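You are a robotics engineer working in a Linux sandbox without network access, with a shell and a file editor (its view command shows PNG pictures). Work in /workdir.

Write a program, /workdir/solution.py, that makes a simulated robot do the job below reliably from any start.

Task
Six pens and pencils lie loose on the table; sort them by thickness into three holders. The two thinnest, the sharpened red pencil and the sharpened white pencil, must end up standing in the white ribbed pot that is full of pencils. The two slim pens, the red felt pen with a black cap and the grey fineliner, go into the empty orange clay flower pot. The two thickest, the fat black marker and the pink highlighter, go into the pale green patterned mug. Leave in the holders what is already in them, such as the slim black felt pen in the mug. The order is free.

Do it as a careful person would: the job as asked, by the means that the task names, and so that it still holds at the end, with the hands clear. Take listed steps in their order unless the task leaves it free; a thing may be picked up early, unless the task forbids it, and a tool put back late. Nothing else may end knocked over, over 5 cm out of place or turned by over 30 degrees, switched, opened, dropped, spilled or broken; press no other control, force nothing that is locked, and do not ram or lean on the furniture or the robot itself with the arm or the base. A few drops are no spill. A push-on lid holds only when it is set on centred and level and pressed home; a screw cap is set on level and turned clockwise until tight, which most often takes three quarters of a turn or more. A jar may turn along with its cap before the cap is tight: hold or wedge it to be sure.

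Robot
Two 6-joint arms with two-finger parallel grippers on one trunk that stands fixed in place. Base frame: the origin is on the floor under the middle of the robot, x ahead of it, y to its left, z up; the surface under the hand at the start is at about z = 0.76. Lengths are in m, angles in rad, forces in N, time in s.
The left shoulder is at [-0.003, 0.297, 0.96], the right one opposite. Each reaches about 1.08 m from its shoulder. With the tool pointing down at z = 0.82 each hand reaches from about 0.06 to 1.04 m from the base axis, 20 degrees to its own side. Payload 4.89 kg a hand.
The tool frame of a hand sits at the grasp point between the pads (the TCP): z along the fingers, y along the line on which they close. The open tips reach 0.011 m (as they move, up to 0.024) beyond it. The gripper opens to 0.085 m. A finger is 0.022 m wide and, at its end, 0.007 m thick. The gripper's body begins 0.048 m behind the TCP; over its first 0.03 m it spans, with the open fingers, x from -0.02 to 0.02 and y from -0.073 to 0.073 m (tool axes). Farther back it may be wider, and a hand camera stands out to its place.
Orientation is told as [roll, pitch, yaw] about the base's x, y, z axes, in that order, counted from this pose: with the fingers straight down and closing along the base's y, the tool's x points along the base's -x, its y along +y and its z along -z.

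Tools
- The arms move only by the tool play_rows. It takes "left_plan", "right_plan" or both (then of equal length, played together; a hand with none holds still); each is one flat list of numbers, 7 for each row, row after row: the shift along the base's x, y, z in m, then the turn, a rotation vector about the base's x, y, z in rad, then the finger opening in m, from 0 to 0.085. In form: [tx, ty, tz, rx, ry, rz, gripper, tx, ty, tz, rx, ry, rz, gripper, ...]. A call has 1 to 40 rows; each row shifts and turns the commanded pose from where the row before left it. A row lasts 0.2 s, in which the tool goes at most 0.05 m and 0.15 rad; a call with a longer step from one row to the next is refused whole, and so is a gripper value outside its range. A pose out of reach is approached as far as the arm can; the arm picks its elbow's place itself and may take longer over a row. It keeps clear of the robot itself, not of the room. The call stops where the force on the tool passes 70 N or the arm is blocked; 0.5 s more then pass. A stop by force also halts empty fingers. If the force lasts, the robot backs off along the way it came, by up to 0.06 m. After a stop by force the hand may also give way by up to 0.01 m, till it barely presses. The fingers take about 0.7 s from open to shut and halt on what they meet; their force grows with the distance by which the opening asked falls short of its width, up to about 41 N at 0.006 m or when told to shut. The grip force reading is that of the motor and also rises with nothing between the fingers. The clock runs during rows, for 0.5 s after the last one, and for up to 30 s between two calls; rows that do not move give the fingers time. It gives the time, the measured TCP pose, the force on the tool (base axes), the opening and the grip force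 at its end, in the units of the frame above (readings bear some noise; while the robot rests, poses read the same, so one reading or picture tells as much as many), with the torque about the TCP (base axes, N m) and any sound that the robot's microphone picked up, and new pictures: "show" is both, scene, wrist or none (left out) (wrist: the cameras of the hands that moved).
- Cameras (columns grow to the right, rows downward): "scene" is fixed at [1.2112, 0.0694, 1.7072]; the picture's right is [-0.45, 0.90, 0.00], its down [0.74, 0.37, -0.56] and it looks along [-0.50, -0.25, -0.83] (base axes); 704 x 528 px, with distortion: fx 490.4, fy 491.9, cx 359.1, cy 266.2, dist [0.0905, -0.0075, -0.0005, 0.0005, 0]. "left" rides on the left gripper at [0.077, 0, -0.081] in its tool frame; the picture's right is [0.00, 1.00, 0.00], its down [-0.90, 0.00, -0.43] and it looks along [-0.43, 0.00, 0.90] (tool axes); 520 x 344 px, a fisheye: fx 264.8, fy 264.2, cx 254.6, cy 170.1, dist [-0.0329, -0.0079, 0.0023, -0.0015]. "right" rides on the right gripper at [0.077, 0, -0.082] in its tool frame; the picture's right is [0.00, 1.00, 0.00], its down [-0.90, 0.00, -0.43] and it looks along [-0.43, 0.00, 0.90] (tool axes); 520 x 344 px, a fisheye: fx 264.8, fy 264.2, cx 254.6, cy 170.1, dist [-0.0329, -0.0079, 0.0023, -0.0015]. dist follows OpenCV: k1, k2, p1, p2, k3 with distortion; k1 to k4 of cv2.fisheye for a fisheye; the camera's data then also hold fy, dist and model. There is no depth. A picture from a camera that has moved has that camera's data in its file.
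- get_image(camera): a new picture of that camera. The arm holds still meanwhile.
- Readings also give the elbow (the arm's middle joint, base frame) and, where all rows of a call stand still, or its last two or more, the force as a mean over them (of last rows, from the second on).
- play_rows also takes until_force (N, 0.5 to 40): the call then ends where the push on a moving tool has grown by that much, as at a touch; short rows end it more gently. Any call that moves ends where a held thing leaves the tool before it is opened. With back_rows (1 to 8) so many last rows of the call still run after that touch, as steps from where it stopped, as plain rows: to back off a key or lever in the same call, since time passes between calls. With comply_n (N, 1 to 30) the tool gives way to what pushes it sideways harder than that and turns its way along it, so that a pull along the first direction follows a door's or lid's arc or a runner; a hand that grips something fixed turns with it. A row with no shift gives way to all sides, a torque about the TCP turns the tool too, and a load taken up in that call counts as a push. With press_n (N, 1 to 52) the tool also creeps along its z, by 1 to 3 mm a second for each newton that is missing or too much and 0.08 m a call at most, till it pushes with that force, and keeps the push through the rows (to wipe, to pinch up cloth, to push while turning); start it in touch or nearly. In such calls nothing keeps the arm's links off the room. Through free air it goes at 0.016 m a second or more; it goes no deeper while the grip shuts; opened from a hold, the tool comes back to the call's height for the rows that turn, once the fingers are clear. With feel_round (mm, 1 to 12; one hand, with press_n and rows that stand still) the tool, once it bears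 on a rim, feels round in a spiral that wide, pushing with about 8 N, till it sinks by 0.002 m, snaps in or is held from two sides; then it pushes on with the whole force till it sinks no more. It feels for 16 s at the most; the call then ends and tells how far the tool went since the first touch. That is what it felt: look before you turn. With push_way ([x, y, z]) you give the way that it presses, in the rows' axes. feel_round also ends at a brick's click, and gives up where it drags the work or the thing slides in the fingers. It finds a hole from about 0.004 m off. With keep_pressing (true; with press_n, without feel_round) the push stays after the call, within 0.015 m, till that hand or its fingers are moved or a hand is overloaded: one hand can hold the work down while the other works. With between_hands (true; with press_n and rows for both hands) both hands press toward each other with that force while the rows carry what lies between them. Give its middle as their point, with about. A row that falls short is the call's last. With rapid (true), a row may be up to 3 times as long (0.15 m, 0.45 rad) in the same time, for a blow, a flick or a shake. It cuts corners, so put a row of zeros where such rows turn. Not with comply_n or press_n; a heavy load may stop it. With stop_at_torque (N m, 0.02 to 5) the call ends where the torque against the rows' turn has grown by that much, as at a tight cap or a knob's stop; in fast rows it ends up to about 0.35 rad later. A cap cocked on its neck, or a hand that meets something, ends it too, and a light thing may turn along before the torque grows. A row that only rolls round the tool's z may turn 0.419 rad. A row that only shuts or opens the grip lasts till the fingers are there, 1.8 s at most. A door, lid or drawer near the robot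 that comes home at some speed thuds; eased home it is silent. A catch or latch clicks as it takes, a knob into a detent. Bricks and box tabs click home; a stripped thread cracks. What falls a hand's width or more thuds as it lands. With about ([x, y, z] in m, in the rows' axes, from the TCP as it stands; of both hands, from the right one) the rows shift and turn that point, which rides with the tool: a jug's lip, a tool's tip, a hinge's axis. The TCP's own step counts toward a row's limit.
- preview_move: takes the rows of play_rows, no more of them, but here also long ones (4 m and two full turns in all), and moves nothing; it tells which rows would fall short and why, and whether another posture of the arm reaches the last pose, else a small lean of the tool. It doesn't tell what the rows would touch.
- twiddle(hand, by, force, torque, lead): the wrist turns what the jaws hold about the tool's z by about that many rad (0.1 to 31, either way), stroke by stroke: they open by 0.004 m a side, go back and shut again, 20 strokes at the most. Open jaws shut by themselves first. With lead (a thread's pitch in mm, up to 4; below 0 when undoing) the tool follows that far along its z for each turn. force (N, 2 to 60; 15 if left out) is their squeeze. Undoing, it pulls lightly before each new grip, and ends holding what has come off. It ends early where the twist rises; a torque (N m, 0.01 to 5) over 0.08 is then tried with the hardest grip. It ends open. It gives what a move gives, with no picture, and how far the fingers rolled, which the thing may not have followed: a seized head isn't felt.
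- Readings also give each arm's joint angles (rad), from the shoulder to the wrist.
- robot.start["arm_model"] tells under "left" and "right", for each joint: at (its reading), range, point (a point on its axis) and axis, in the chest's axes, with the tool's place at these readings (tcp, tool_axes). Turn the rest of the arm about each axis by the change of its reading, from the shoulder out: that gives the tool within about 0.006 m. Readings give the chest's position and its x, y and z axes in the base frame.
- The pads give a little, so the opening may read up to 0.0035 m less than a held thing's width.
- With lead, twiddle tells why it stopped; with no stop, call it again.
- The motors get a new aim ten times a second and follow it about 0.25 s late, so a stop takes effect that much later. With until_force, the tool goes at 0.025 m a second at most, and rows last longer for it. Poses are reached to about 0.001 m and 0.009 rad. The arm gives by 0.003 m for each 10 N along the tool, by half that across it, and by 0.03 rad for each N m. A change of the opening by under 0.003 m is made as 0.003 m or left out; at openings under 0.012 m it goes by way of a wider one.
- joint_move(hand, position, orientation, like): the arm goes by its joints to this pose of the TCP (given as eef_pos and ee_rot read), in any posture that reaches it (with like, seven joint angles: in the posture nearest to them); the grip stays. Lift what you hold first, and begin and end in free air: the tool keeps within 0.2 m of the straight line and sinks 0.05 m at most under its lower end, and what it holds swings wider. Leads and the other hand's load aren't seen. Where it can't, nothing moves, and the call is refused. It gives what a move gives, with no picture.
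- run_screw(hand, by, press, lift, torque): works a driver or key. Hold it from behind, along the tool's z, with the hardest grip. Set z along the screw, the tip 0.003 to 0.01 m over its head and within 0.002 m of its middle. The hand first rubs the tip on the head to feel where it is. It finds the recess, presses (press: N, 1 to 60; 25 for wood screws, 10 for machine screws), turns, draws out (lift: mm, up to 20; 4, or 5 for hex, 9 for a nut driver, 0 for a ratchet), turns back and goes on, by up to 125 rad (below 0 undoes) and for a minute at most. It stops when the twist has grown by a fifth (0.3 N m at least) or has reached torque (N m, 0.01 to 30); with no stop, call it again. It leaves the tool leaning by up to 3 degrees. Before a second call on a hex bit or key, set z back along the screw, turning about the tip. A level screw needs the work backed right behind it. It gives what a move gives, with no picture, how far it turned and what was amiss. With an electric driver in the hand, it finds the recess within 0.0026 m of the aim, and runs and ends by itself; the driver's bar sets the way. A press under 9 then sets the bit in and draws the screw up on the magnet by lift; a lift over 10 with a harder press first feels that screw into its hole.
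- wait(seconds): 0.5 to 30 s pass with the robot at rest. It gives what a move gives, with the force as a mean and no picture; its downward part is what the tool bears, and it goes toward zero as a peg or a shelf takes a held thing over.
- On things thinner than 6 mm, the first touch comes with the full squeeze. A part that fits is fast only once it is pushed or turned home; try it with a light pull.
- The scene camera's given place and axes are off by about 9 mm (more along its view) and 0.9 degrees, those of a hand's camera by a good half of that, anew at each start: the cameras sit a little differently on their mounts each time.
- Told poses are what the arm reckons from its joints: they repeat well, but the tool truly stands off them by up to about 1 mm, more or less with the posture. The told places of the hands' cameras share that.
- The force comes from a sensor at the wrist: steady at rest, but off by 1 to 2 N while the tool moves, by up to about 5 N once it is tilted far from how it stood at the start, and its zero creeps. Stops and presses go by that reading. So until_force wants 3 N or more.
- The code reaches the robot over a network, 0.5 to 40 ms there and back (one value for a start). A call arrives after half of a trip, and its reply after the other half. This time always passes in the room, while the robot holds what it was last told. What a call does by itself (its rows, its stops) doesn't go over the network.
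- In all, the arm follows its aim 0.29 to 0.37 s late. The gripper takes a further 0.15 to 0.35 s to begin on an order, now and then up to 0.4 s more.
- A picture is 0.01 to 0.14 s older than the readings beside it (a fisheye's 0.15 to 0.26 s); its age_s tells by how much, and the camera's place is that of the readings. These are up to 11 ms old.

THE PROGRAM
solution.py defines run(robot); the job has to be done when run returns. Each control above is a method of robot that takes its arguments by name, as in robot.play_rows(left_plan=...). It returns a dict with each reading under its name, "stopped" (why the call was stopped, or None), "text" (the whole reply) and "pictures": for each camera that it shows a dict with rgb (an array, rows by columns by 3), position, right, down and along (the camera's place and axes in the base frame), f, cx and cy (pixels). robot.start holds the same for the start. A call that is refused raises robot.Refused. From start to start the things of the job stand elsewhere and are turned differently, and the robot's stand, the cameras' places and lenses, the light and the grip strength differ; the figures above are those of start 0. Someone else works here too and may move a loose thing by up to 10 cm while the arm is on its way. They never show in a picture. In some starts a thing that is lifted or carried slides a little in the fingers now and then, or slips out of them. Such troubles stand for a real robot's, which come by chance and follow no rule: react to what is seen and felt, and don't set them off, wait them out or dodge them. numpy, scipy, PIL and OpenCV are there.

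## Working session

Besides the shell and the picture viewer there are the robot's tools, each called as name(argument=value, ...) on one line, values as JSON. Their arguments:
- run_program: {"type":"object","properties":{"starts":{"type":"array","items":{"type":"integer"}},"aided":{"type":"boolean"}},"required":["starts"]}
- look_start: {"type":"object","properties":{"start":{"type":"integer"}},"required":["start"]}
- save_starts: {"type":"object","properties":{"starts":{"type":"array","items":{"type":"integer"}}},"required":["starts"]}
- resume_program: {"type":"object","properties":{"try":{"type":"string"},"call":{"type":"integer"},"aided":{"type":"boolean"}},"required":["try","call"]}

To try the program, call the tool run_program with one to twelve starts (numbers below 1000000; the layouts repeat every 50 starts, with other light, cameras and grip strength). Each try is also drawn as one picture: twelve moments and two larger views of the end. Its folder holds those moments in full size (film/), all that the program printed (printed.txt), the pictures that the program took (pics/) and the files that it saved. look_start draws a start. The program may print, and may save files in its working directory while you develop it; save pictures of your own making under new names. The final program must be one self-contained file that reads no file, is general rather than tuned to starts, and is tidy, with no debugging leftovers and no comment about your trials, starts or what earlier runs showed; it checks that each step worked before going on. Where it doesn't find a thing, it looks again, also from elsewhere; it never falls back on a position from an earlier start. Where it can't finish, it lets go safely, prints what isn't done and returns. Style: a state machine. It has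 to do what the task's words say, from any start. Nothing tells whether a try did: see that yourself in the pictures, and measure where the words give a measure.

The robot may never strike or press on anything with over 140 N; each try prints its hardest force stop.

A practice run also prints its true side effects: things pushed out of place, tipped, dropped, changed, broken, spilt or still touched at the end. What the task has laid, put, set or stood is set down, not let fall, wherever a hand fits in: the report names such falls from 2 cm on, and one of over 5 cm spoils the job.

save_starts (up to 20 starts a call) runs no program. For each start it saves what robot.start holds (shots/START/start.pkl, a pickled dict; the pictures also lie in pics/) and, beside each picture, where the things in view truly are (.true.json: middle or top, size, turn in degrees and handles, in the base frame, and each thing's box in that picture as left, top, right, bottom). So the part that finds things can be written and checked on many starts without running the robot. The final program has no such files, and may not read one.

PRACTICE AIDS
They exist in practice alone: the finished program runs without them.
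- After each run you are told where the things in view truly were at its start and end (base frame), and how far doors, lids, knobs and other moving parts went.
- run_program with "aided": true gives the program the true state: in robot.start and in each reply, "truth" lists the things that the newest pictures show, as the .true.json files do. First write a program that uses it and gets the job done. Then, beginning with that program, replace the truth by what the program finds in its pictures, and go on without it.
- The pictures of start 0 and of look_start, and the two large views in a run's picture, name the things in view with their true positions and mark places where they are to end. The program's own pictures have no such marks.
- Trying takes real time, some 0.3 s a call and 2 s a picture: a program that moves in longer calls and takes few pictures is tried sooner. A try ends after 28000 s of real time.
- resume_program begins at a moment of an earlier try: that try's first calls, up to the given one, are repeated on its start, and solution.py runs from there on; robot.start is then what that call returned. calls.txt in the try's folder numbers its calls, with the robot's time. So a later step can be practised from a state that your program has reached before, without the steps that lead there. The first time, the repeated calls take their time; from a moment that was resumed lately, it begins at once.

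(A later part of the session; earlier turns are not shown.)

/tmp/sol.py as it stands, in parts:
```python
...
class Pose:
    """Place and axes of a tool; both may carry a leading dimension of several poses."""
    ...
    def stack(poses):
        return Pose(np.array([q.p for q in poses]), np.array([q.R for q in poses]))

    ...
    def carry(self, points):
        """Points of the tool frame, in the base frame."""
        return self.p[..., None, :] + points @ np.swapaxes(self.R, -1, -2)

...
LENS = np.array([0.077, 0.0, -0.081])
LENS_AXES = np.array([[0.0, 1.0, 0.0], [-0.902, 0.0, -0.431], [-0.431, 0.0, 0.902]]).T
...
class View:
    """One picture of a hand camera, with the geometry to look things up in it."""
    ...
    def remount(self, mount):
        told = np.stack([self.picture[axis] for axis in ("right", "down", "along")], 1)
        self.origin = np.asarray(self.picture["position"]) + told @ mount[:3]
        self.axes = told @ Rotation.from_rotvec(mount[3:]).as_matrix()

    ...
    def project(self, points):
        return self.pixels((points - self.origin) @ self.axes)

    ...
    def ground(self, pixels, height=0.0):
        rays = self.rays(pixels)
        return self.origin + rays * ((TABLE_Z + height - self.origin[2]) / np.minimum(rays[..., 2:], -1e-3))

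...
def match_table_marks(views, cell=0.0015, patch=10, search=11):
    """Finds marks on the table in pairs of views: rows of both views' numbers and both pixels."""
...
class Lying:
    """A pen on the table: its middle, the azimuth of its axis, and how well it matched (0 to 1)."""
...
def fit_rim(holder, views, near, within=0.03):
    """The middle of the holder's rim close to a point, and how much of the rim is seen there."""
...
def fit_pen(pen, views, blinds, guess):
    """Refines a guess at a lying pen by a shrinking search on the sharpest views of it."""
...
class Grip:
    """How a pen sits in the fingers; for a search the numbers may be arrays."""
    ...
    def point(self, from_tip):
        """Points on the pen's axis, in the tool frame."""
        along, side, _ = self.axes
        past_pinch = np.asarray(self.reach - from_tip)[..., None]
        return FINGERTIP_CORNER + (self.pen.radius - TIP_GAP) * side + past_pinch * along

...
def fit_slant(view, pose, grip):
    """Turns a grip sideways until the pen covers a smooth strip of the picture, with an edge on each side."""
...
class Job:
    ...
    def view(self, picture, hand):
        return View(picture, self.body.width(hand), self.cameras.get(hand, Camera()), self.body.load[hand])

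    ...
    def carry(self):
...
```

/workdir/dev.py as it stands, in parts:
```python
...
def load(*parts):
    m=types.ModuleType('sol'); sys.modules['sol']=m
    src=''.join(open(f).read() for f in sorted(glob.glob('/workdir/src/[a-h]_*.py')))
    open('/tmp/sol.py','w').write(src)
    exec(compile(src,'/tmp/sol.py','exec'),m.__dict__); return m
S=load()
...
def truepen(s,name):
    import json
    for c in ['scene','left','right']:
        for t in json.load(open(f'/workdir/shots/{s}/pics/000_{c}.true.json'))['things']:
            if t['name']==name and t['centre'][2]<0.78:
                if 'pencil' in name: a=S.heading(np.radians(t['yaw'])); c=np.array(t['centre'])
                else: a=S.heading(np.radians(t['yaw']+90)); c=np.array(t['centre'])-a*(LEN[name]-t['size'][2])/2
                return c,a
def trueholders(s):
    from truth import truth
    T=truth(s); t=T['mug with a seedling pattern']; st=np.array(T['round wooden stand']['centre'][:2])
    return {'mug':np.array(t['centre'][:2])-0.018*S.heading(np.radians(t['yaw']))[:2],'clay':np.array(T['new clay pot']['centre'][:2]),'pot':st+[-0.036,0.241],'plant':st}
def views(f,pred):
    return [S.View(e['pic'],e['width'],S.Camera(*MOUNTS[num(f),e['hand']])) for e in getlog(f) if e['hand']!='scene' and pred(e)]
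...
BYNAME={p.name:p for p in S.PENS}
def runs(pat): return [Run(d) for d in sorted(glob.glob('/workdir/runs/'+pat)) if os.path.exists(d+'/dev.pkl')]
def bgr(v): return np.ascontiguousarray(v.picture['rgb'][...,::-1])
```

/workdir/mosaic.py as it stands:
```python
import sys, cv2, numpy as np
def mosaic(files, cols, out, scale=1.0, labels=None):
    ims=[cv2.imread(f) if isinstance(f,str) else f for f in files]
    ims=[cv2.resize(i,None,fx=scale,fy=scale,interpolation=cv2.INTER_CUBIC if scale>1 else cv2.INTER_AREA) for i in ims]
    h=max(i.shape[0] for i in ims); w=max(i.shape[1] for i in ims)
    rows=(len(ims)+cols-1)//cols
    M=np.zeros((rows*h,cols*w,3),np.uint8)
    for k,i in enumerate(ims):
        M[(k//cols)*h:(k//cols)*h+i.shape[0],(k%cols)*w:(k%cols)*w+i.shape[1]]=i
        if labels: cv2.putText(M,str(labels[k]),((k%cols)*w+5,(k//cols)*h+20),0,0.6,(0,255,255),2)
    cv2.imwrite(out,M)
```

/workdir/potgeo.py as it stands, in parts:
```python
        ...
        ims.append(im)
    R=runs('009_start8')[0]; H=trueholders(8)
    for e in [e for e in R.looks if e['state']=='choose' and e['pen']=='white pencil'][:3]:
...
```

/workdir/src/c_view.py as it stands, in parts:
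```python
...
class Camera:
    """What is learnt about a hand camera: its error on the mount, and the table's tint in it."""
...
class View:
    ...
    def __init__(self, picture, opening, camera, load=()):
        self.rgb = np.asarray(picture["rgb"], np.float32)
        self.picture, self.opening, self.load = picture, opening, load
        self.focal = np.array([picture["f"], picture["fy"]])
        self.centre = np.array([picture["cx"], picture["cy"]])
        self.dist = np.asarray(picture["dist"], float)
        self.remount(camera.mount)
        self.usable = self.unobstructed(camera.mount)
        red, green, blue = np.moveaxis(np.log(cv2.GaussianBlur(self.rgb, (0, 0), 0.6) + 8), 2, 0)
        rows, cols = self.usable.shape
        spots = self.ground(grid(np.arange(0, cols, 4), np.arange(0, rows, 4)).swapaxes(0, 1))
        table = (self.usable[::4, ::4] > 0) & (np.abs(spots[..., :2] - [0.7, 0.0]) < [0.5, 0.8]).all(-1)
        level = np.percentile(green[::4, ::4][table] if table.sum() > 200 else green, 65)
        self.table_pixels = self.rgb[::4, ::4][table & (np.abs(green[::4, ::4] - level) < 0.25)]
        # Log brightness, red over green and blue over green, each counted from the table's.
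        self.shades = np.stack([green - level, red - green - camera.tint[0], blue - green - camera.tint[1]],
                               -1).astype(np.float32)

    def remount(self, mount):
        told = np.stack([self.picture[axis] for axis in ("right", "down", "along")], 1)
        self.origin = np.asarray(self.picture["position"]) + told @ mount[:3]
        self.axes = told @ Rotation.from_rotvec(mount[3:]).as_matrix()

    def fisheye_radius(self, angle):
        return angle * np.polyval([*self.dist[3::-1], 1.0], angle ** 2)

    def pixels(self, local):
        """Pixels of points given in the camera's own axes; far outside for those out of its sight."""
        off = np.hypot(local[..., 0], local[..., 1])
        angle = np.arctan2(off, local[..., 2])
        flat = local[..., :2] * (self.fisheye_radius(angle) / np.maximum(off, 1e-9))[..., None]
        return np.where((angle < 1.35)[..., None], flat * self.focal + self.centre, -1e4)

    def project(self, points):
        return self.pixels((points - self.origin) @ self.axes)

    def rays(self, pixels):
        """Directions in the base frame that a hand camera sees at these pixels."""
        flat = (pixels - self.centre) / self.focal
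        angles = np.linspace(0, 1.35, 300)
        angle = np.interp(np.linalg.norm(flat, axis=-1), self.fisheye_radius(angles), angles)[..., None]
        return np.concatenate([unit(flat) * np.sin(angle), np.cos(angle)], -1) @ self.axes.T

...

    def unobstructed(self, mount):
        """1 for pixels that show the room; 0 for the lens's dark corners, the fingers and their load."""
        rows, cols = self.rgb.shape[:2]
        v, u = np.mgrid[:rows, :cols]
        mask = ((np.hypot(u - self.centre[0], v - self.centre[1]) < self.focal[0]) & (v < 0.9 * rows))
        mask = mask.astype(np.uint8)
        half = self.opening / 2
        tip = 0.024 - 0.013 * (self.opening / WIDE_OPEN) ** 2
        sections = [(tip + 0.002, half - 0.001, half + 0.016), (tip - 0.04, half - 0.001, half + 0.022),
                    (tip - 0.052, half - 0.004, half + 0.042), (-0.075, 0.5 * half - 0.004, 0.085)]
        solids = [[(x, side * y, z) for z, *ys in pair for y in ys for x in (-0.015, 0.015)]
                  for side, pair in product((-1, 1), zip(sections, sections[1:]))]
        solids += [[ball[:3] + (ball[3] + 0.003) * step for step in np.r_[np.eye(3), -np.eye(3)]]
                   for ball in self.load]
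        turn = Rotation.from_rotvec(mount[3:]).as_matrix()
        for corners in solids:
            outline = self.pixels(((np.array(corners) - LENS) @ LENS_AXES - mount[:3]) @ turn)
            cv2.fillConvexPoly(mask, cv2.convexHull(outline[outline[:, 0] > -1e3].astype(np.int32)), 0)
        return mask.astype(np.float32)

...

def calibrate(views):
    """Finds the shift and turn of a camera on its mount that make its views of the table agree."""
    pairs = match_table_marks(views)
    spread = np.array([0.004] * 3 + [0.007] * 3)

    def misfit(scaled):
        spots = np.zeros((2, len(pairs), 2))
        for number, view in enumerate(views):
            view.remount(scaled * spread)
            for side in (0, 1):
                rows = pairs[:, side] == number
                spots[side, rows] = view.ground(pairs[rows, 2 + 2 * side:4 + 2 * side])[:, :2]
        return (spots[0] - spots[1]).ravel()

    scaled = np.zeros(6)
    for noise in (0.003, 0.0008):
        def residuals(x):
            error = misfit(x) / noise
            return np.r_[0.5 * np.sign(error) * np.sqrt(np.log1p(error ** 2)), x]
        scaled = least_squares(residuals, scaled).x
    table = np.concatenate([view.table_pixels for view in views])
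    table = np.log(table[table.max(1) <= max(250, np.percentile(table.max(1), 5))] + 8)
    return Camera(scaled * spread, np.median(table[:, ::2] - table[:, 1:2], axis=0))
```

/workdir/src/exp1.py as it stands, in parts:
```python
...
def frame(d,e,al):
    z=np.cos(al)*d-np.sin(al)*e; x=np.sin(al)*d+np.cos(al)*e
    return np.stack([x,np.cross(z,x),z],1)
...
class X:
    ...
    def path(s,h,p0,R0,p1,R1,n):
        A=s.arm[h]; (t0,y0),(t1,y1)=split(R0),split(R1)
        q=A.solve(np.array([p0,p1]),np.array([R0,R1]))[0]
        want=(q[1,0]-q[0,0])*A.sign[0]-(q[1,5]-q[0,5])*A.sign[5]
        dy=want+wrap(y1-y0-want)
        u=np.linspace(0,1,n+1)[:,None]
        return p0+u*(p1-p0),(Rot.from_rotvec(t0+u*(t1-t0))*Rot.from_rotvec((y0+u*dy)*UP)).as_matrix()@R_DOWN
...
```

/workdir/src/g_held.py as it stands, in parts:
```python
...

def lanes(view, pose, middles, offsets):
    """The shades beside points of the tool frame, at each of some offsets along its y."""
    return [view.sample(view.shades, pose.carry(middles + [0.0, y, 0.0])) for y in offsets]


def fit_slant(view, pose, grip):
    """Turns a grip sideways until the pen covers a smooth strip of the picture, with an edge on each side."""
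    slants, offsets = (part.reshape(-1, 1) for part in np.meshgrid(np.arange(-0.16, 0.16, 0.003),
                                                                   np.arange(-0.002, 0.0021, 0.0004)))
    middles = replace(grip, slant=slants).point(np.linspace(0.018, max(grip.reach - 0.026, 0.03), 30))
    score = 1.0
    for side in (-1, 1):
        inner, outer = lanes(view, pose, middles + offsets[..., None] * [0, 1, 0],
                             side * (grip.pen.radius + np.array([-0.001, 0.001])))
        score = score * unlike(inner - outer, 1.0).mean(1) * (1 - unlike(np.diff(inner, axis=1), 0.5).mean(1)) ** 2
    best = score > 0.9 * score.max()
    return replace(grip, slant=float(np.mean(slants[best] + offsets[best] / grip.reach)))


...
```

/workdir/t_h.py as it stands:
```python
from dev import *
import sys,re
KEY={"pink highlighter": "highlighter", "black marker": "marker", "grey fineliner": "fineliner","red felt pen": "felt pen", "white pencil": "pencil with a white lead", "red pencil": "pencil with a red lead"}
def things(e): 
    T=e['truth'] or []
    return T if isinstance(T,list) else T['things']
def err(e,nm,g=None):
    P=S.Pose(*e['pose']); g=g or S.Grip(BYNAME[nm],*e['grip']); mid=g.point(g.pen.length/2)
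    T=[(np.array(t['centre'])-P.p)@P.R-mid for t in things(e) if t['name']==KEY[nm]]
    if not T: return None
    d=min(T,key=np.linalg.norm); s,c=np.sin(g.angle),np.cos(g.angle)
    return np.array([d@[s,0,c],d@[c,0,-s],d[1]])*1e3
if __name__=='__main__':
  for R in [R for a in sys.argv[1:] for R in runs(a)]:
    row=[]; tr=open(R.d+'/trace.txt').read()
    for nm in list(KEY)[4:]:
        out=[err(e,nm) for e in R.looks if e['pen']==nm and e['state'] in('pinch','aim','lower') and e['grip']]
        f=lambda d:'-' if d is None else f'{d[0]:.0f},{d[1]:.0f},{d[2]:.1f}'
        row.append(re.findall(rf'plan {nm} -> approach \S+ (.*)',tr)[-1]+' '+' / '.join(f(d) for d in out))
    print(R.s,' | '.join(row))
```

```bash
cd /workdir; cat > t_x.py <<'E'
from t_h import *
ims=[]
for R in runs('009_start1')+runs('009_start11')+runs('009_start8')+runs('011_start121'):
    for nm in list(KEY)[4:]:
        for k,e in enumerate([e for e in R.looks if e['pen']==nm and e['state'] in('pinch','aim')][0:3:2]):
            g=S.Grip(BYNAME[nm],*e['grip']); v=R.view(e); P=S.Pose(*e['pose']); f=S.fit_slant(v,P,g); a,b=err(e,nm),err(e,nm,f)
            im=cv2.resize(bgr(v)[10:260,225:285],None,fx=2.9,fy=2.9,interpolation=cv2.INTER_CUBIC); px=lambda p:tuple(map(int,(v.project(p)-[225,10]+.5)*2.9-.5))
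            for s in np.linspace(0,f.reach,9):
                for y in(-1,1): cv2.circle(im,px(P.carry(f.point(s)[None]+[0,y*.0035,0])[0]),1,(0,255,0),-1)
            T=[t for t in things(e) if t['name']==KEY[nm]]
            if T: cv2.circle(im,px(np.array(T[0]['centre'])),3,(255,0,0),-1)
            cv2.putText(im,f'{a[2]:.1f} {b[2]:.1f}',(2,15),0,.5,(255,0,255),1); ims.append(im)
mosaic(ims,8,'v/x.png',1)
print(T)
E
python t_x.py
```

```text
[{'name': 'pencil with a red lead', 'centre': [0.888, 0.352, 1.036], 'size': [0.176, 0.007, 0.007], 'yaw': -121.0, 'tilt': 99, 'foot_top_z': [0.954, 1.117]}]
```

View /workdir/v/x.png

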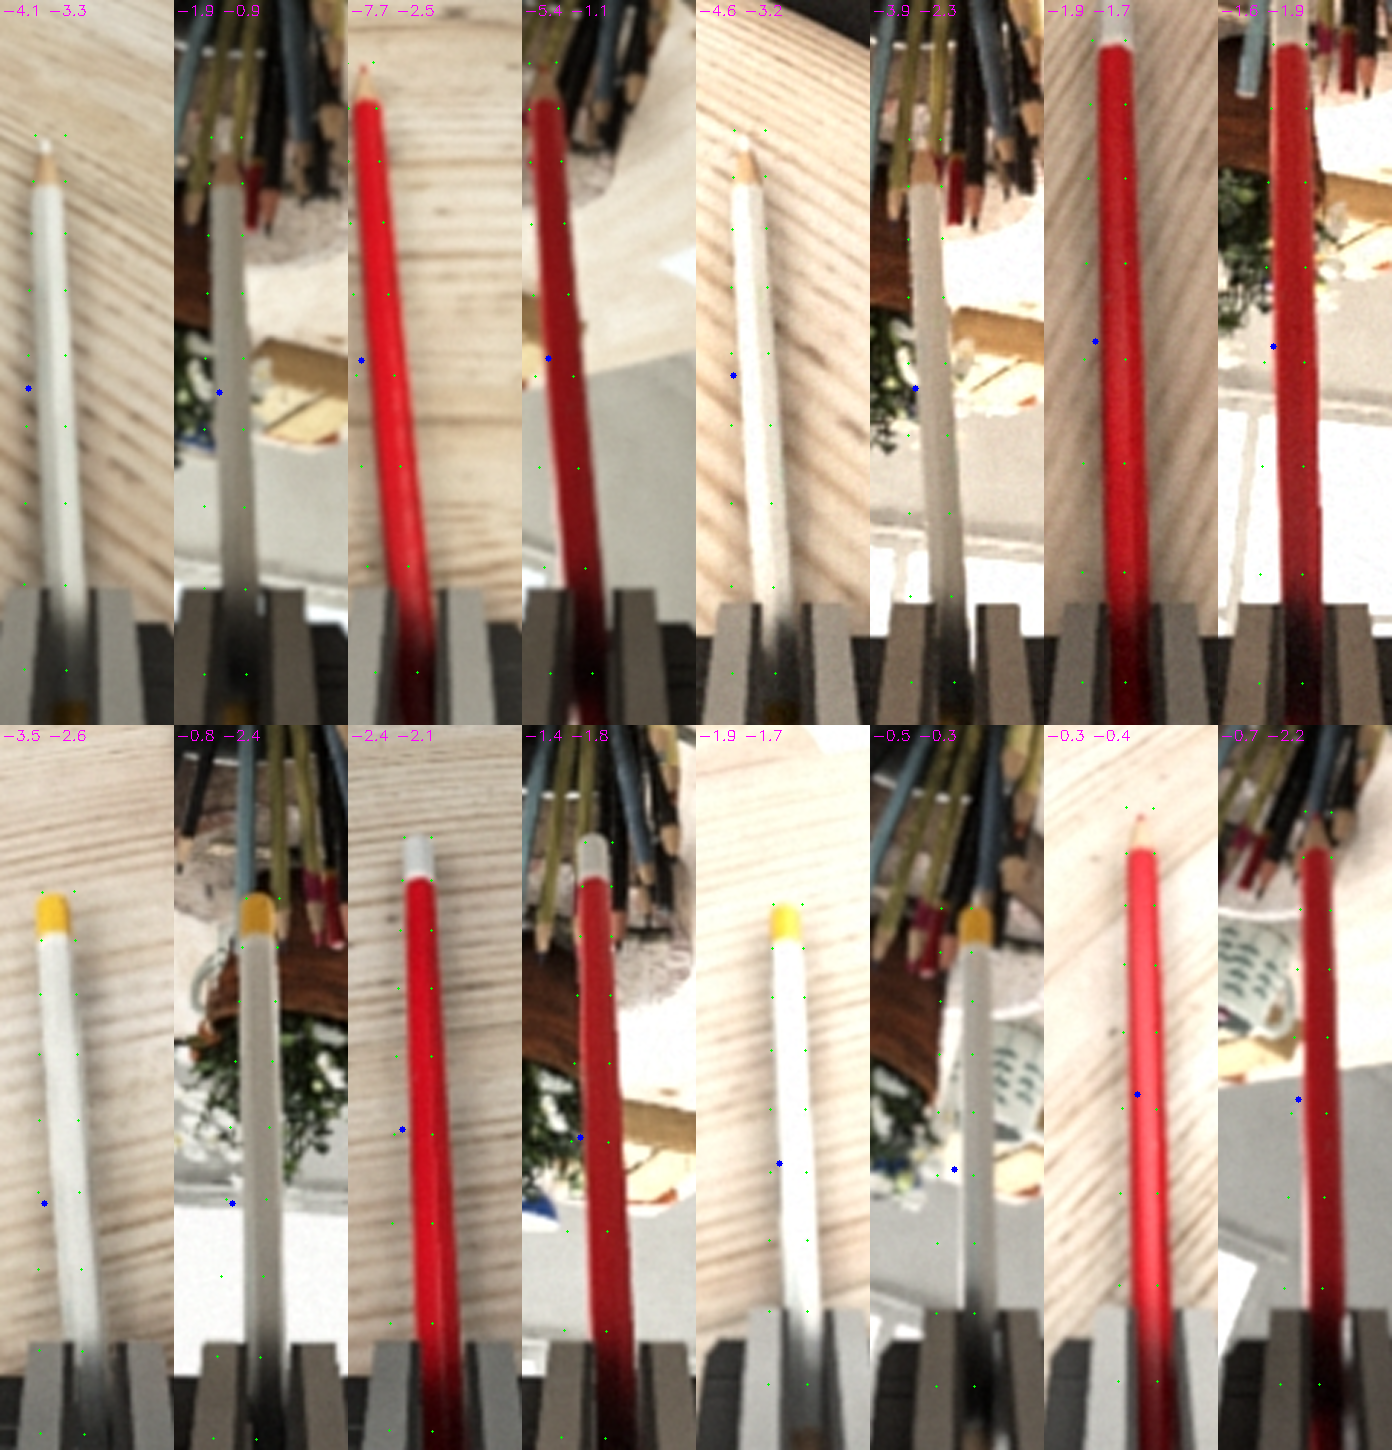

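```bash
cd /workdir; cat > t_x.py <<'E'
from t_h import *
ims=[]
for R in runs('009_start8')+runs('009_start1'):
    for hand in ('left','right'):
        L=[e for e in R.looks if e['state']=='survey' and e['hand']==hand]; V=[R.view(e) for e in L]; v=V[0]; P=S.Pose(*L[0]['pose'])
        im=np.median([bgr(w) for w in V],0).astype(np.uint8); im=cv2.resize(im[170:344,90:430],None,fx=2,fy=2,interpolation=cv2.INTER_CUBIC); im=(255*(im/255)**.6).astype(np.uint8)
        px=lambda p:tuple(map(int,(v.project(p)-[90,170]+.5)*2-.5))
        print(R.s,hand,R.cams[hand][0],v.opening)
        for col,m in(((0,255,0),R.cams[hand][0]),((0,0,255),np.zeros(6))):
            v.remount(m)
            for x in(-.011,.011):
                for y in(-1,1):
                    for z in (.011,-.026): cv2.circle(im,px(P.carry(np.array([[x,y*v.opening/2,z]]))[0]),2,col,-1)
        ims.append(im)
mosaic(ims,2,'v/x.png',1)
E
python t_x.py; python -c "
import pickle,numpy as np
np.set_printoptions(precision=4,suppress=True)
for f in ('cams.pkl','mounts.pkl'):
    d=pickle.load(open('/workdir/'+f,'rb')); print(f,list(d.items())[:2])"
```

```text
8 left [ 0.0035 -0.0059  0.0124  0.0035 -0.0007 -0.003 ] 0.0853
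8 right [-0.0042  0.0026  0.0035  0.0005  0.0047  0.0021] 0.0853
1 left [ 0.006  -0.0003  0.0058  0.0086 -0.0004 -0.0032] 0.0851
1 right [-0.0009  0.0077 -0.0041  0.0025  0.0055 -0.0046] 0.0851
cams.pkl [((2, 'left'), (array([ 0.0011, -0.0034, -0.0018,  0.0041, -0.0016, -0.0041]), array([ 0.114 , -0.1084], dtype=float32))), ((2, 'right'), (array([ 0.0012,  0.0037, -0.0048, -0.0037,  0.0024,  0.0067]), array([ 0.1248, -0.1105], dtype=float32)))]
mounts.pkl [((2, 'left'), (array([ 0.0012, -0.0034, -0.0018,  0.0042, -0.0016, -0.0041]), array([ 0.0009, -0.0056, -0.0021,  0.0032, -0.0005, -0.004 ]))), ((2, 'right'), (array([ 0.0013,  0.0037, -0.0048, -0.0038,  0.0023,  0.0067]), array([ 0.0025,  0.0012, -0.0047, -0.0046,  0.0005,  0.0076])))]
```

View /workdir/v/x.png

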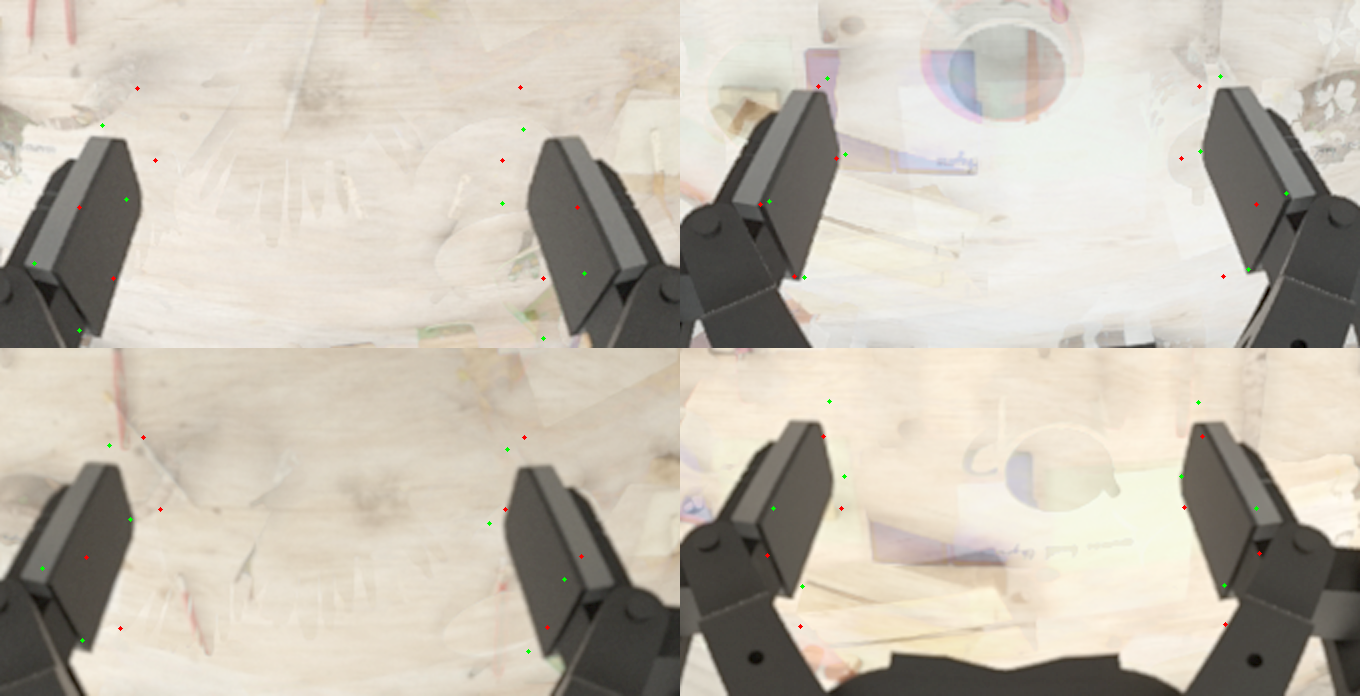

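```bash
cd /workdir; cat > t_cal2.py <<'E'
from t_h import *
from scipy import ndimage
from scipy.optimize import least_squares
from scipy.spatial.transform import Rotation
DATA=[]
if not os.path.exists('/tmp/cal2.pkl'):
  for R in runs('009*')+runs('011*')+runs('010*'):
    for hand in ('left','right'):
        L=[e for e in R.looks if e['state']=='survey' and e['hand']==hand][:4]; V=[R.view(e) for e in L]
        for v in V: v.remount(np.zeros(6))
        pairs=S.match_table_marks(V)
        light=np.max([np.exp(v.shades[...,0]) for v in V],0); dark=light<0.68
        sd=(ndimage.distance_transform_edt(~dark)-ndimage.distance_transform_edt(dark)); sd=(sd-0.5*np.sign(sd)).astype(np.float32)
        for v in V: v.rgb=v.shades=v.usable=v.table_pixels=None; v.picture={k:x for k,x in v.picture.items() if k!='rgb'}
        DATA.append((R.s,hand,[v.__dict__ for v in V],pairs,cv2.GaussianBlur(sd,(0,0),1.0),L[0]['pose'],R.cams[hand]))
  pickle.dump(DATA,open('/tmp/cal2.pkl','wb'))
DATA=pickle.load(open('/tmp/cal2.pkl','rb'))
def mk(d):
    v=S.View.__new__(S.View); v.__dict__.update(d); return v
spread=np.array([.004]*3+[.007]*3)
def outline(dims,half):
    w,tip,dy=dims; y=half+dy
    pts=[(w,y+k,tip) for k in(.002,.005)]+[(x,y,tip) for x in np.linspace(.007,-.007,3)]+[(-w,y,z) for z in(.003,-.008,-.019)]
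    pts=np.array(pts); return np.r_[pts,pts*[1,-1,1]]
def fit(D,dims,wf,x0=None):
    s,hand,V,pairs,sd,pose,cam=D; V=[mk(d) for d in V]; P=S.Pose(*pose); pts=P.carry(outline(dims,V[0].opening/2))
    def misfit(x):
        spots=np.zeros((2,len(pairs),2))
        for n,v in enumerate(V):
            v.remount(x*spread)
            for side in(0,1):
                r=pairs[:,side]==n; spots[side,r]=v.ground(pairs[r,2+2*side:4+2*side])[:,:2]
        return (spots[0]-spots[1]).ravel()
    fin=lambda:ndimage.map_coordinates(sd,V[0].project(pts).T[::-1],order=1)
    def res(x):
        e=misfit(x)/.0008; return np.r_[.5*np.sign(e)*np.sqrt(np.log1p(e**2)),wf*fin(),x]
    x=least_squares(res,cam[0]/spread if x0 is None else x0/spread,diff_step=None).x; r=res(x)
    return x*spread,fin(),np.sum(r[:-22]**2),len(pairs)
if __name__=='__main__':
    for dims in [(.011,.011,0),(.011,.0095,0),(.011,.008,0),(.010,.0095,0),(.011,.0095,.001)]:
        out=[fit(D,dims,1.5) for D in DATA[:24]]
        print(dims,'mean mount',np.mean([o[0] for o in out],0)*1e3,'shift',np.mean([o[0]-D[6][0] for o,D in zip(out,DATA)],0)*1e3,'fin',np.mean([o[1][:8]+o[1][8:] for o in out],0).round(1)/2,'rms %.2f marks %.1f'%(np.sqrt(np.mean([o[1]**2 for o in out])),np.mean([o[2] for o in out])))
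    print(np.mean([fit(D,dims,0)[2] for D in DATA[:24]]),[o[3] for o in out])
E
time python t_cal2.py
```

```text
(0.011, 0.011, 0) mean mount [-1.1412 -0.552   1.2611 -3.6521  0.1586 -1.431 ] shift [-1.0501 -2.2244  0.3388 -4.5625  1.0525  0.0226] fin [3.5  3.75 0.6  0.5  0.8  1.1  1.1  1.15] rms 2.34 marks 227.1
(0.011, 0.0095, 0) mean mount [-1.0347  0.1624  0.9488 -1.6341  0.1739 -1.4863] shift [-0.9435 -1.51    0.0265 -2.5445  1.0678 -0.0326] fin [ 2.85  3.05 -0.1  -0.35  0.    0.75  0.75  0.75] rms 2.38 marks 208.9
(0.011, 0.008, 0) mean mount [-1.1525  0.6179  0.4472  0.1423  0.0158 -1.5734] shift [-1.0613 -1.0546 -0.4751 -0.7681  0.9097 -0.1197] fin [ 1.65  1.85 -1.15 -1.15 -0.6   0.7   0.7   0.7 ] rms 1.46 marks 206.5
(0.01, 0.0095, 0) mean mount [-1.2298 -0.0802  0.6561 -1.8419  0.3548 -1.4794] shift [-1.1386 -1.7526 -0.2662 -2.7523  1.2487 -0.0257] fin [ 0.65  0.9  -0.25 -0.2   0.15  0.15  0.15  0.15] rms 0.67 marks 213.4
(0.011, 0.0095, 0.001) mean mount [-1.2792 -0.6045 -0.0461 -1.435   0.1845 -1.4647] shift [-1.188  -2.277  -0.9684 -2.3454  1.0784 -0.011 ] fin [ 1.6   1.75 -1.55 -1.6  -1.15 -0.   -0.1  -0.15] rms 1.64 marks 227.6
178.43750408822368 [482, 305, 533, 346, 537, 332, 544, 351, 497, 328, 517, 297, 490, 310, 334, 289, 493, 354, 530, 350, 514, 332, 543, 380]
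real	0m26.164s
user	0m25.073s
sys	0m1.715s
```

```bash
cd /workdir; cat > t_x.py <<'E'
from t_cal2 import *
for dims in [(.0095,.009,0),(.0095,.008,0),(.010,.008,0),(.0095,.007,0),(.0095,.008,-.0005),(.0095,.008,.0005),(.009,.008,0)]:
    out=[fit(D,dims,1.5) for D in DATA[::2][:13]+DATA[1::2][13:]]
    print(dims,'mount',np.round(np.mean([o[0] for o in out],0)*1e3,1),'fin',np.mean([o[1][:8]+o[1][8:] for o in out],0).round(1)/2,'rms %.2f marks %.1f'%(np.sqrt(np.mean([o[1]**2 for o in out])),np.mean([o[2] for o in out])))
print(np.std([o[0] for o in out],0)*1e3)
E
python t_x.py
```

```text
(0.0095, 0.009, 0) mount [-0.8 -0.5  0.1 -1.   1.8 -2.6] fin [ 0.1   0.3  -0.4  -0.35  0.   -0.45 -0.55 -0.65] rms 0.63 marks 221.8
(0.0095, 0.008, 0) mount [-0.7  0.1 -0.2  0.6  1.7 -2.8] fin [-0.15  0.1  -0.85 -0.85 -0.4  -0.7  -0.8  -0.95] rms 0.87 marks 220.8
(0.01, 0.008, 0) mount [-0.7 -0.2 -0.1  0.   1.7 -2.7] fin [ 0.3   0.55 -1.05 -1.   -0.5  -0.2  -0.25 -0.35] rms 0.85 marks 219.6
(0.0095, 0.007, 0) mount [-0.6  0.5 -0.4  1.6  1.6 -2.8] fin [-0.5  -0.3  -1.4  -1.4  -0.9  -0.85 -1.   -1.15] rms 1.92 marks 222.7
(0.0095, 0.008, -0.0005) mount [-0.8  0.2  0.3 -0.1  1.9 -2.7] fin [ 0.    0.25 -0.3  -0.25  0.15 -0.15 -0.25 -0.3 ] rms 0.44 marks 214.5
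(0.0095, 0.008, 0.0005) mount [-0.7 -0.1 -0.6  0.5  1.7 -2.8] fin [-0.3  -0.05 -1.45 -1.45 -1.05 -1.3  -1.45 -1.65] rms 1.44 marks 230.6
(0.009, 0.008, 0) mount [-0.6  0.2 -0.2  0.6  1.5 -2.8] fin [-0.55 -0.35 -0.7  -0.8  -0.4  -1.25 -1.45 -1.6 ] rms 1.95 marks 216.1
[3.0879 3.1637 7.6698 6.3395 5.1926 7.1037]
```

```bash
cd /workdir; python - <<'E'
s=open('src/c_view.py').read()
a=s.index('def calibrate'); 
s=s[:a]+'''def finger_edges(opening):
    """Points, in the tool frame, on the edges that the open fingers show against the table."""
    y = opening / 2 - 0.0004
    edge = [(0.0098, y + out, 0.0085) for out in (0.002, 0.005)] + [(x, y, 0.0085) for x in (0.007, 0.0, -0.007)]
    edge = np.array(edge + [(-0.0098, y, z) for z in (0.003, -0.008, -0.019)])
    return np.vstack([edge, edge * [1, -1, 1]])


def calibrate(views):
    """Finds a camera's shift and turn on its mount: its views must agree on the table, and fit the fingers."""
    pairs = match_table_marks(views)
    spread = np.array([0.003, 0.003, 0.007, 0.006, 0.006, 0.006])
    fingers = np.max([view.shades[..., 0] for view in views], 0) < -0.39
    off_edge = ndimage.distance_transform_edt(~fingers) - ndimage.distance_transform_edt(fingers)
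    off_edge = ndimage.gaussian_filter(off_edge - 0.5 * np.sign(off_edge), 1.0)

    def residuals(scaled, noise, trust):
        spots, mount = np.zeros((2, len(pairs), 2)), scaled * spread
        for number, view in enumerate(views):
            view.remount(mount)
            for side in (0, 1):
                rows = pairs[:, side] == number
                spots[side, rows] = view.ground(pairs[rows, 2 + 2 * side:4 + 2 * side])[:, :2]
        apart = (spots[0] - spots[1]).ravel() / noise
        edges = views[0].pixels_of_hand(finger_edges(views[0].opening), mount)
        return np.r_[0.5 * np.sign(apart) * np.sqrt(np.log1p(apart ** 2)), scaled,
                     trust * np.arcsinh(ndimage.map_coordinates(off_edge, edges.T[::-1], order=1))]

    scaled = np.zeros(6)
    for stage in ((0.003, 0.0), (0.0015, 1.0), (0.0008, 2.0)):
        scaled = least_squares(residuals, scaled, args=stage).x
    table = np.concatenate([view.table_pixels for view in views])
    table = np.log(table[table.max(1) <= max(250, np.percentile(table.max(1), 5))] + 8)
    return Camera(scaled * spread, np.median(table[:, ::2] - table[:, 1:2], axis=0))

'''
s=s.replace('''    def project(self, points):
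''','''    def pixels_of_hand(self, points, mount):
        """Pixels of points given in the tool frame."""
        return self.pixels(((points - LENS) @ LENS_AXES - mount[:3]) @ Rotation.from_rotvec(mount[3:]).as_matrix())

    def project(self, points):
''')
s=s.replace('''        turn = Rotation.from_rotvec(mount[3:]).as_matrix()
        for corners in solids:
            outline = self.pixels(((np.array(corners) - LENS) @ LENS_AXES - mount[:3]) @ turn)
''','''        for corners in solids:
            outline = self.pixels_of_hand(np.array(corners), mount)
''')
open('src/c_view.py','w').write(s)
E
cat > t_x.py <<'E'
from t_h import *
# is the told camera place the same in the tool frame at every start?
for R in runs('009*')[:5]+runs('011*')[:4]:
    for hand in('left','right'):
        e=[e for e in R.looks if e['hand']==hand][0]; P=S.Pose(*e['pose']); p=e['pic']
        print(R.s,hand,(np.array(p['position'])-P.p)@P.R,np.array(p['along'])@P.R,np.array(p['right'])@P.R,round(p['f']),round(p['cx']),round(p['cy']))
E
python t_x.py
```

```text
1 left [ 0.0769 -0.0008 -0.0809] [-0.4312 -0.0008  0.9023] [0.    1.    0.001] 265 255 170
1 right [ 0.077  -0.0005 -0.0817] [-0.4299 -0.0022  0.9029] [-0.0021  0.9999  0.0014] 265 255 170
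10 left [ 0.0763  0.0006 -0.0808] [-0.4304  0.0005  0.9026] [0.0011 1.     0.    ] 265 255 170
10 right [ 0.0763  0.0004 -0.0815] [-0.4304  0.      0.9026] [0.0001 1.     0.    ] 265 255 170
11 left [ 0.0769  0.0005 -0.081 ] [-0.431   0.0017  0.9024] [-0.0002  1.     -0.002 ] 265 255 170
11 right [ 0.0771  0.0009 -0.0815] [-0.4317  0.001   0.9019] [-0.0015  1.     -0.0018] 265 255 170
12 left [ 0.0762  0.0004 -0.0808] [-0.4309  0.0008  0.9025] [ 0.0008  1.     -0.0004] 265 255 170
12 right [ 0.0764  0.0001 -0.0816] [-0.4295 -0.0005  0.903 ] [0.0002 1.     0.0006] 265 255 170
3 left [ 0.0763  0.0001 -0.081 ] [-0.4313  0.0013  0.9022] [ 0.0029  1.     -0.0001] 265 255 170
3 right [ 0.0764  0.0003 -0.0817] [-0.4314  0.0008  0.9021] [0.0028 0.9999 0.0004] 265 255 170
121 left [ 0.0759  0.0004 -0.0811] [-0.4305 -0.0008  0.9026] [-0.0008  1.      0.0004] 265 255 170
121 right [ 0.0761  0.0002 -0.0816] [-0.4313 -0.0003  0.9022] [-0.0004  0.9999  0.0002] 265 255 170
2222 left [ 0.0769 -0.0007 -0.0813] [-0.4334 -0.0013  0.9012] [-0.0008  1.      0.001 ] 265 255 170
2222 right [ 0.0771 -0.0005 -0.0817] [-0.4329 -0.0007  0.9014] [-0.0014  1.     -0.    ] 265 255 170
30323 left [ 0.0771  0.0004 -0.081 ] [-0.4302 -0.0003  0.9028] [0.0007 1.     0.0007] 265 255 170
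30323 right [ 0.0776  0.0006 -0.0816] [-0.432   0.0003  0.9017] [0.0018 1.     0.0006] 265 255 170
424 left [ 0.0775 -0.0006 -0.0804] [-0.43   -0.0003  0.9028] [0.0007 1.     0.0007] 265 255 170
424 right [ 0.0777 -0.0003 -0.0816] [-0.43   -0.0003  0.9028] [0.0011 1.     0.0008] 265 255 170
```

```bash
cd /workdir; python - <<'E'
s=open('src/c_view.py').read()
s=s.replace('''    def pixels_of_hand(self, points, mount):
        """Pixels of points given in the tool frame."""
        return self.pixels(((points - LENS) @ LENS_AXES - mount[:3]) @ Rotation.from_rotvec(mount[3:]).as_matrix())

''','')
s=s.replace("outline = self.pixels_of_hand(np.array(corners), mount)","outline = self.project(self.tool.carry(np.array(corners)))")
s=s.replace("edges = views[0].pixels_of_hand(finger_edges(views[0].opening), mount)","edges = views[0].project(views[0].tool.carry(finger_edges(views[0].opening)))")
s=s.replace("self.unobstructed(camera.mount)","self.unobstructed()").replace("def unobstructed(self, mount)","def unobstructed(self)")
s=s.replace('''        self.remount(camera.mount)
''','''        self.told = Pose(np.asarray(picture["position"], float),
                         np.stack([picture[axis] for axis in ("right", "down", "along")], 1))
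        self.tool = Pose(self.told.p - self.told.R @ LENS_AXES.T @ LENS, self.told.R @ LENS_AXES.T)
        self.remount(camera.mount)
''')
s=s.replace('''        told = np.stack([self.picture[axis] for axis in ("right", "down", "along")], 1)
        self.origin = np.asarray(self.picture["position"]) + told @ mount[:3]
        self.axes = told @ Rotation.from_rotvec(mount[3:]).as_matrix()
''','''        self.origin = self.told.p + self.told.R @ mount[:3]
        self.axes = self.told.R @ Rotation.from_rotvec(mount[3:]).as_matrix()
''')
a=s.index('    def pixels(self, local)'); b=s.index('    def rays(')
s=s[:a]+'''    def project(self, points):
        """Pixels of points of the base frame; far outside for those out of the camera's sight."""
        local = (points - self.origin) @ self.axes
        off = np.hypot(local[..., 0], local[..., 1])
        angle = np.arctan2(off, local[..., 2])
        flat = local[..., :2] * (self.fisheye_radius(angle) / np.maximum(off, 1e-9))[..., None]
        return np.where((angle < 1.35)[..., None], flat * self.focal + self.centre, -1e4)

'''+s[b:]
s=s.replace('''        spots, mount = np.zeros((2, len(pairs), 2)), scaled * spread
        for number, view in enumerate(views):
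            view.remount(mount)
''','''        spots = np.zeros((2, len(pairs), 2))
        for number, view in enumerate(views):
            view.remount(scaled * spread)
''')
open('src/c_view.py','w').write(s)
s=open('src/g_held.py').read()
s=s.replace('def lanes(view, pose, middles','def lanes(view, middles').replace('pose.carry(middles + [0.0, y, 0.0])','view.tool.carry(middles + [0.0, y, 0.0])').replace('def fit_slant(view, pose, grip)','def fit_slant(view, grip)').replace('lanes(view, pose, ','lanes(view, ')
open('src/g_held.py','w').write(s)
E
cat > t_cal3.py <<'E'
from t_h import *
OUT={}
for R in runs('009*')+runs('011*')+runs('010*'):
    for hand in('left','right'):
        L=[e for e in R.looks if e['state']=='survey' and e['hand']==hand][:4]
        old=R.cams[hand]; R.cams[hand]=(np.zeros(6),np.zeros(2)); c=S.calibrate([R.view(e) for e in L]); OUT[R.d,hand]=(c.mount,old[1])
pickle.dump(OUT,open('recal.pkl','wb'))
E
time python t_cal3.py
cat >> dev.py <<'E'
RECAL=pickle.load(open('/workdir/recal.pkl','rb')) if os.path.exists('/workdir/recal.pkl') and not os.environ.get('OLDCAL') else {}
_runs=runs
def runs(pat):
    out=_runs(pat)
    for R in out:
        for h in R.cams: R.cams[h]=RECAL.get((R.d,h),R.cams[h])
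    return out
E
cat > t_x.py <<'E'
from t_h import *
E={};F={};G={}
for R in runs('009*')+runs('011*'):
    for nm in KEY:
        for k,e in enumerate([e for e in R.looks if e['pen']==nm and e['state'] in('pinch','aim')][:3]):
            if k==1: continue
            g=S.Grip(BYNAME[nm],*e['grip']); v=R.view(e); f=S.fit_slant(v,g); e['pose']=(v.tool.p,v.tool.R); a,b=err(e,nm),err(e,nm,f)
            if a is not None: E.setdefault((nm if 'pencil' in nm else 'pens',k),[]).append((a[2],b[2],R.s))
        e=[e for e in R.looks if e['pen']==nm and e['state']=='approach'][-1]; tp=truepen(R.s%50,KEY[nm])
        if tp:
            c,a=tp; l=S.fit_pen(BYNAME[nm],[R.view(e)],[],S.Lying(c[:2],np.arctan2(a[1],a[0]),1)); l2=S.fit_pen(BYNAME[nm],[R.view(e)],[],S.Lying(c[:2],np.arctan2(-a[1],-a[0]),1))
            l=max(l,l2,key=lambda l:l.score); d=l.xy-c[:2]; F.setdefault(nm,[]).append((d@a[:2]*1e3,(d[0]*a[1]-d[1]*a[0])*1e3))
    H=trueholders(R.s%50)
    for hd,k,nm in((S.MUG,'mug','pink highlighter'),(S.CLAY_POT,'clay','grey fineliner'),(S.PENCIL_POT,'pot','white pencil')):
        V=[R.view(e) for e in R.looks if e['pen']==nm and e['state']=='choose']
        G.setdefault(k,[]).append((S.fit_rim(hd,V,H[k],0.01)[0]-H[k])*1e3)
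for k,v in E.items():
    v=np.array(v); print(k,len(v),'before rms %.1f max %.1f  after mean %.1f rms %.1f max %.1f (%d)'%(np.sqrt((v[:,0]**2).mean()),abs(v[:,0]).max(),v[:,1].mean(),np.sqrt((v[:,1]**2).mean()),abs(v[:,1]).max(),v[abs(v[:,1]).argmax(),2]))
for D in F,G: print({k:np.round(np.std(v,0),1).tolist() for k,v in D.items()})
E
OLDCAL=1 python t_x.py; python t_x.py
```

```text
('pens', 0) 72 before rms 1.0 max 2.4  after mean -0.1 rms 0.7 max 1.9 (11)
('pens', 2) 72 before rms 0.9 max 2.3  after mean -0.0 rms 0.7 max 1.7 (424)
('white pencil', 0) 18 before rms 2.6 max 5.2  after mean -0.9 rms 1.6 max 3.5 (1)
('white pencil', 2) 18 before rms 2.3 max 5.7  after mean -0.8 rms 1.3 max 2.8 (8)
('red pencil', 0) 18 before rms 2.5 max 8.0  after mean -0.5 rms 1.3 max 2.8 (1)
('red pencil', 2) 18 before rms 2.0 max 5.6  after mean -1.0 rms 1.4 max 2.5 (121)
{'pink highlighter': [1.4, 1.0], 'black marker': [1.2, 1.1], 'grey fineliner': [1.1, 1.1], 'red felt pen': [1.1, 1.0], 'white pencil': [1.2, 2.2], 'red pencil': [1.9, 2.1]}
{'mug': [0.9, 0.7], 'clay': [1.0, 1.0], 'pot': [1.2, 1.7]}
('pens', 0) 72 before rms 1.0 max 2.4  after mean -0.2 rms 0.7 max 1.8 (11)
('pens', 2) 72 before rms 0.9 max 2.3  after mean -0.1 rms 0.6 max 1.6 (424)
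('white pencil', 0) 18 before rms 2.6 max 5.2  after mean -0.1 rms 1.0 max 1.9 (424)
('white pencil', 2) 18 before rms 2.3 max 5.7  after mean -0.2 rms 0.7 max 1.2 (3)
('red pencil', 0) 18 before rms 2.5 max 8.0  after mean 0.1 rms 1.0 max 2.2 (1)
('red pencil', 2) 18 before rms 2.0 max 5.6  after mean -0.3 rms 0.8 max 1.5 (121)
{'pink highlighter': [1.0, 0.6], 'black marker': [0.8, 0.7], 'grey fineliner': [0.9, 0.7], 'red felt pen': [0.9, 0.6], 'white pencil': [0.9, 0.8], 'red pencil': [2.5, 0.8]}
{'mug': [0.9, 0.8], 'clay': [0.7, 0.7], 'pot': [0.7, 1.0]}
real	0m25.979s
user	0m24.493s
sys	0m2.155s
```

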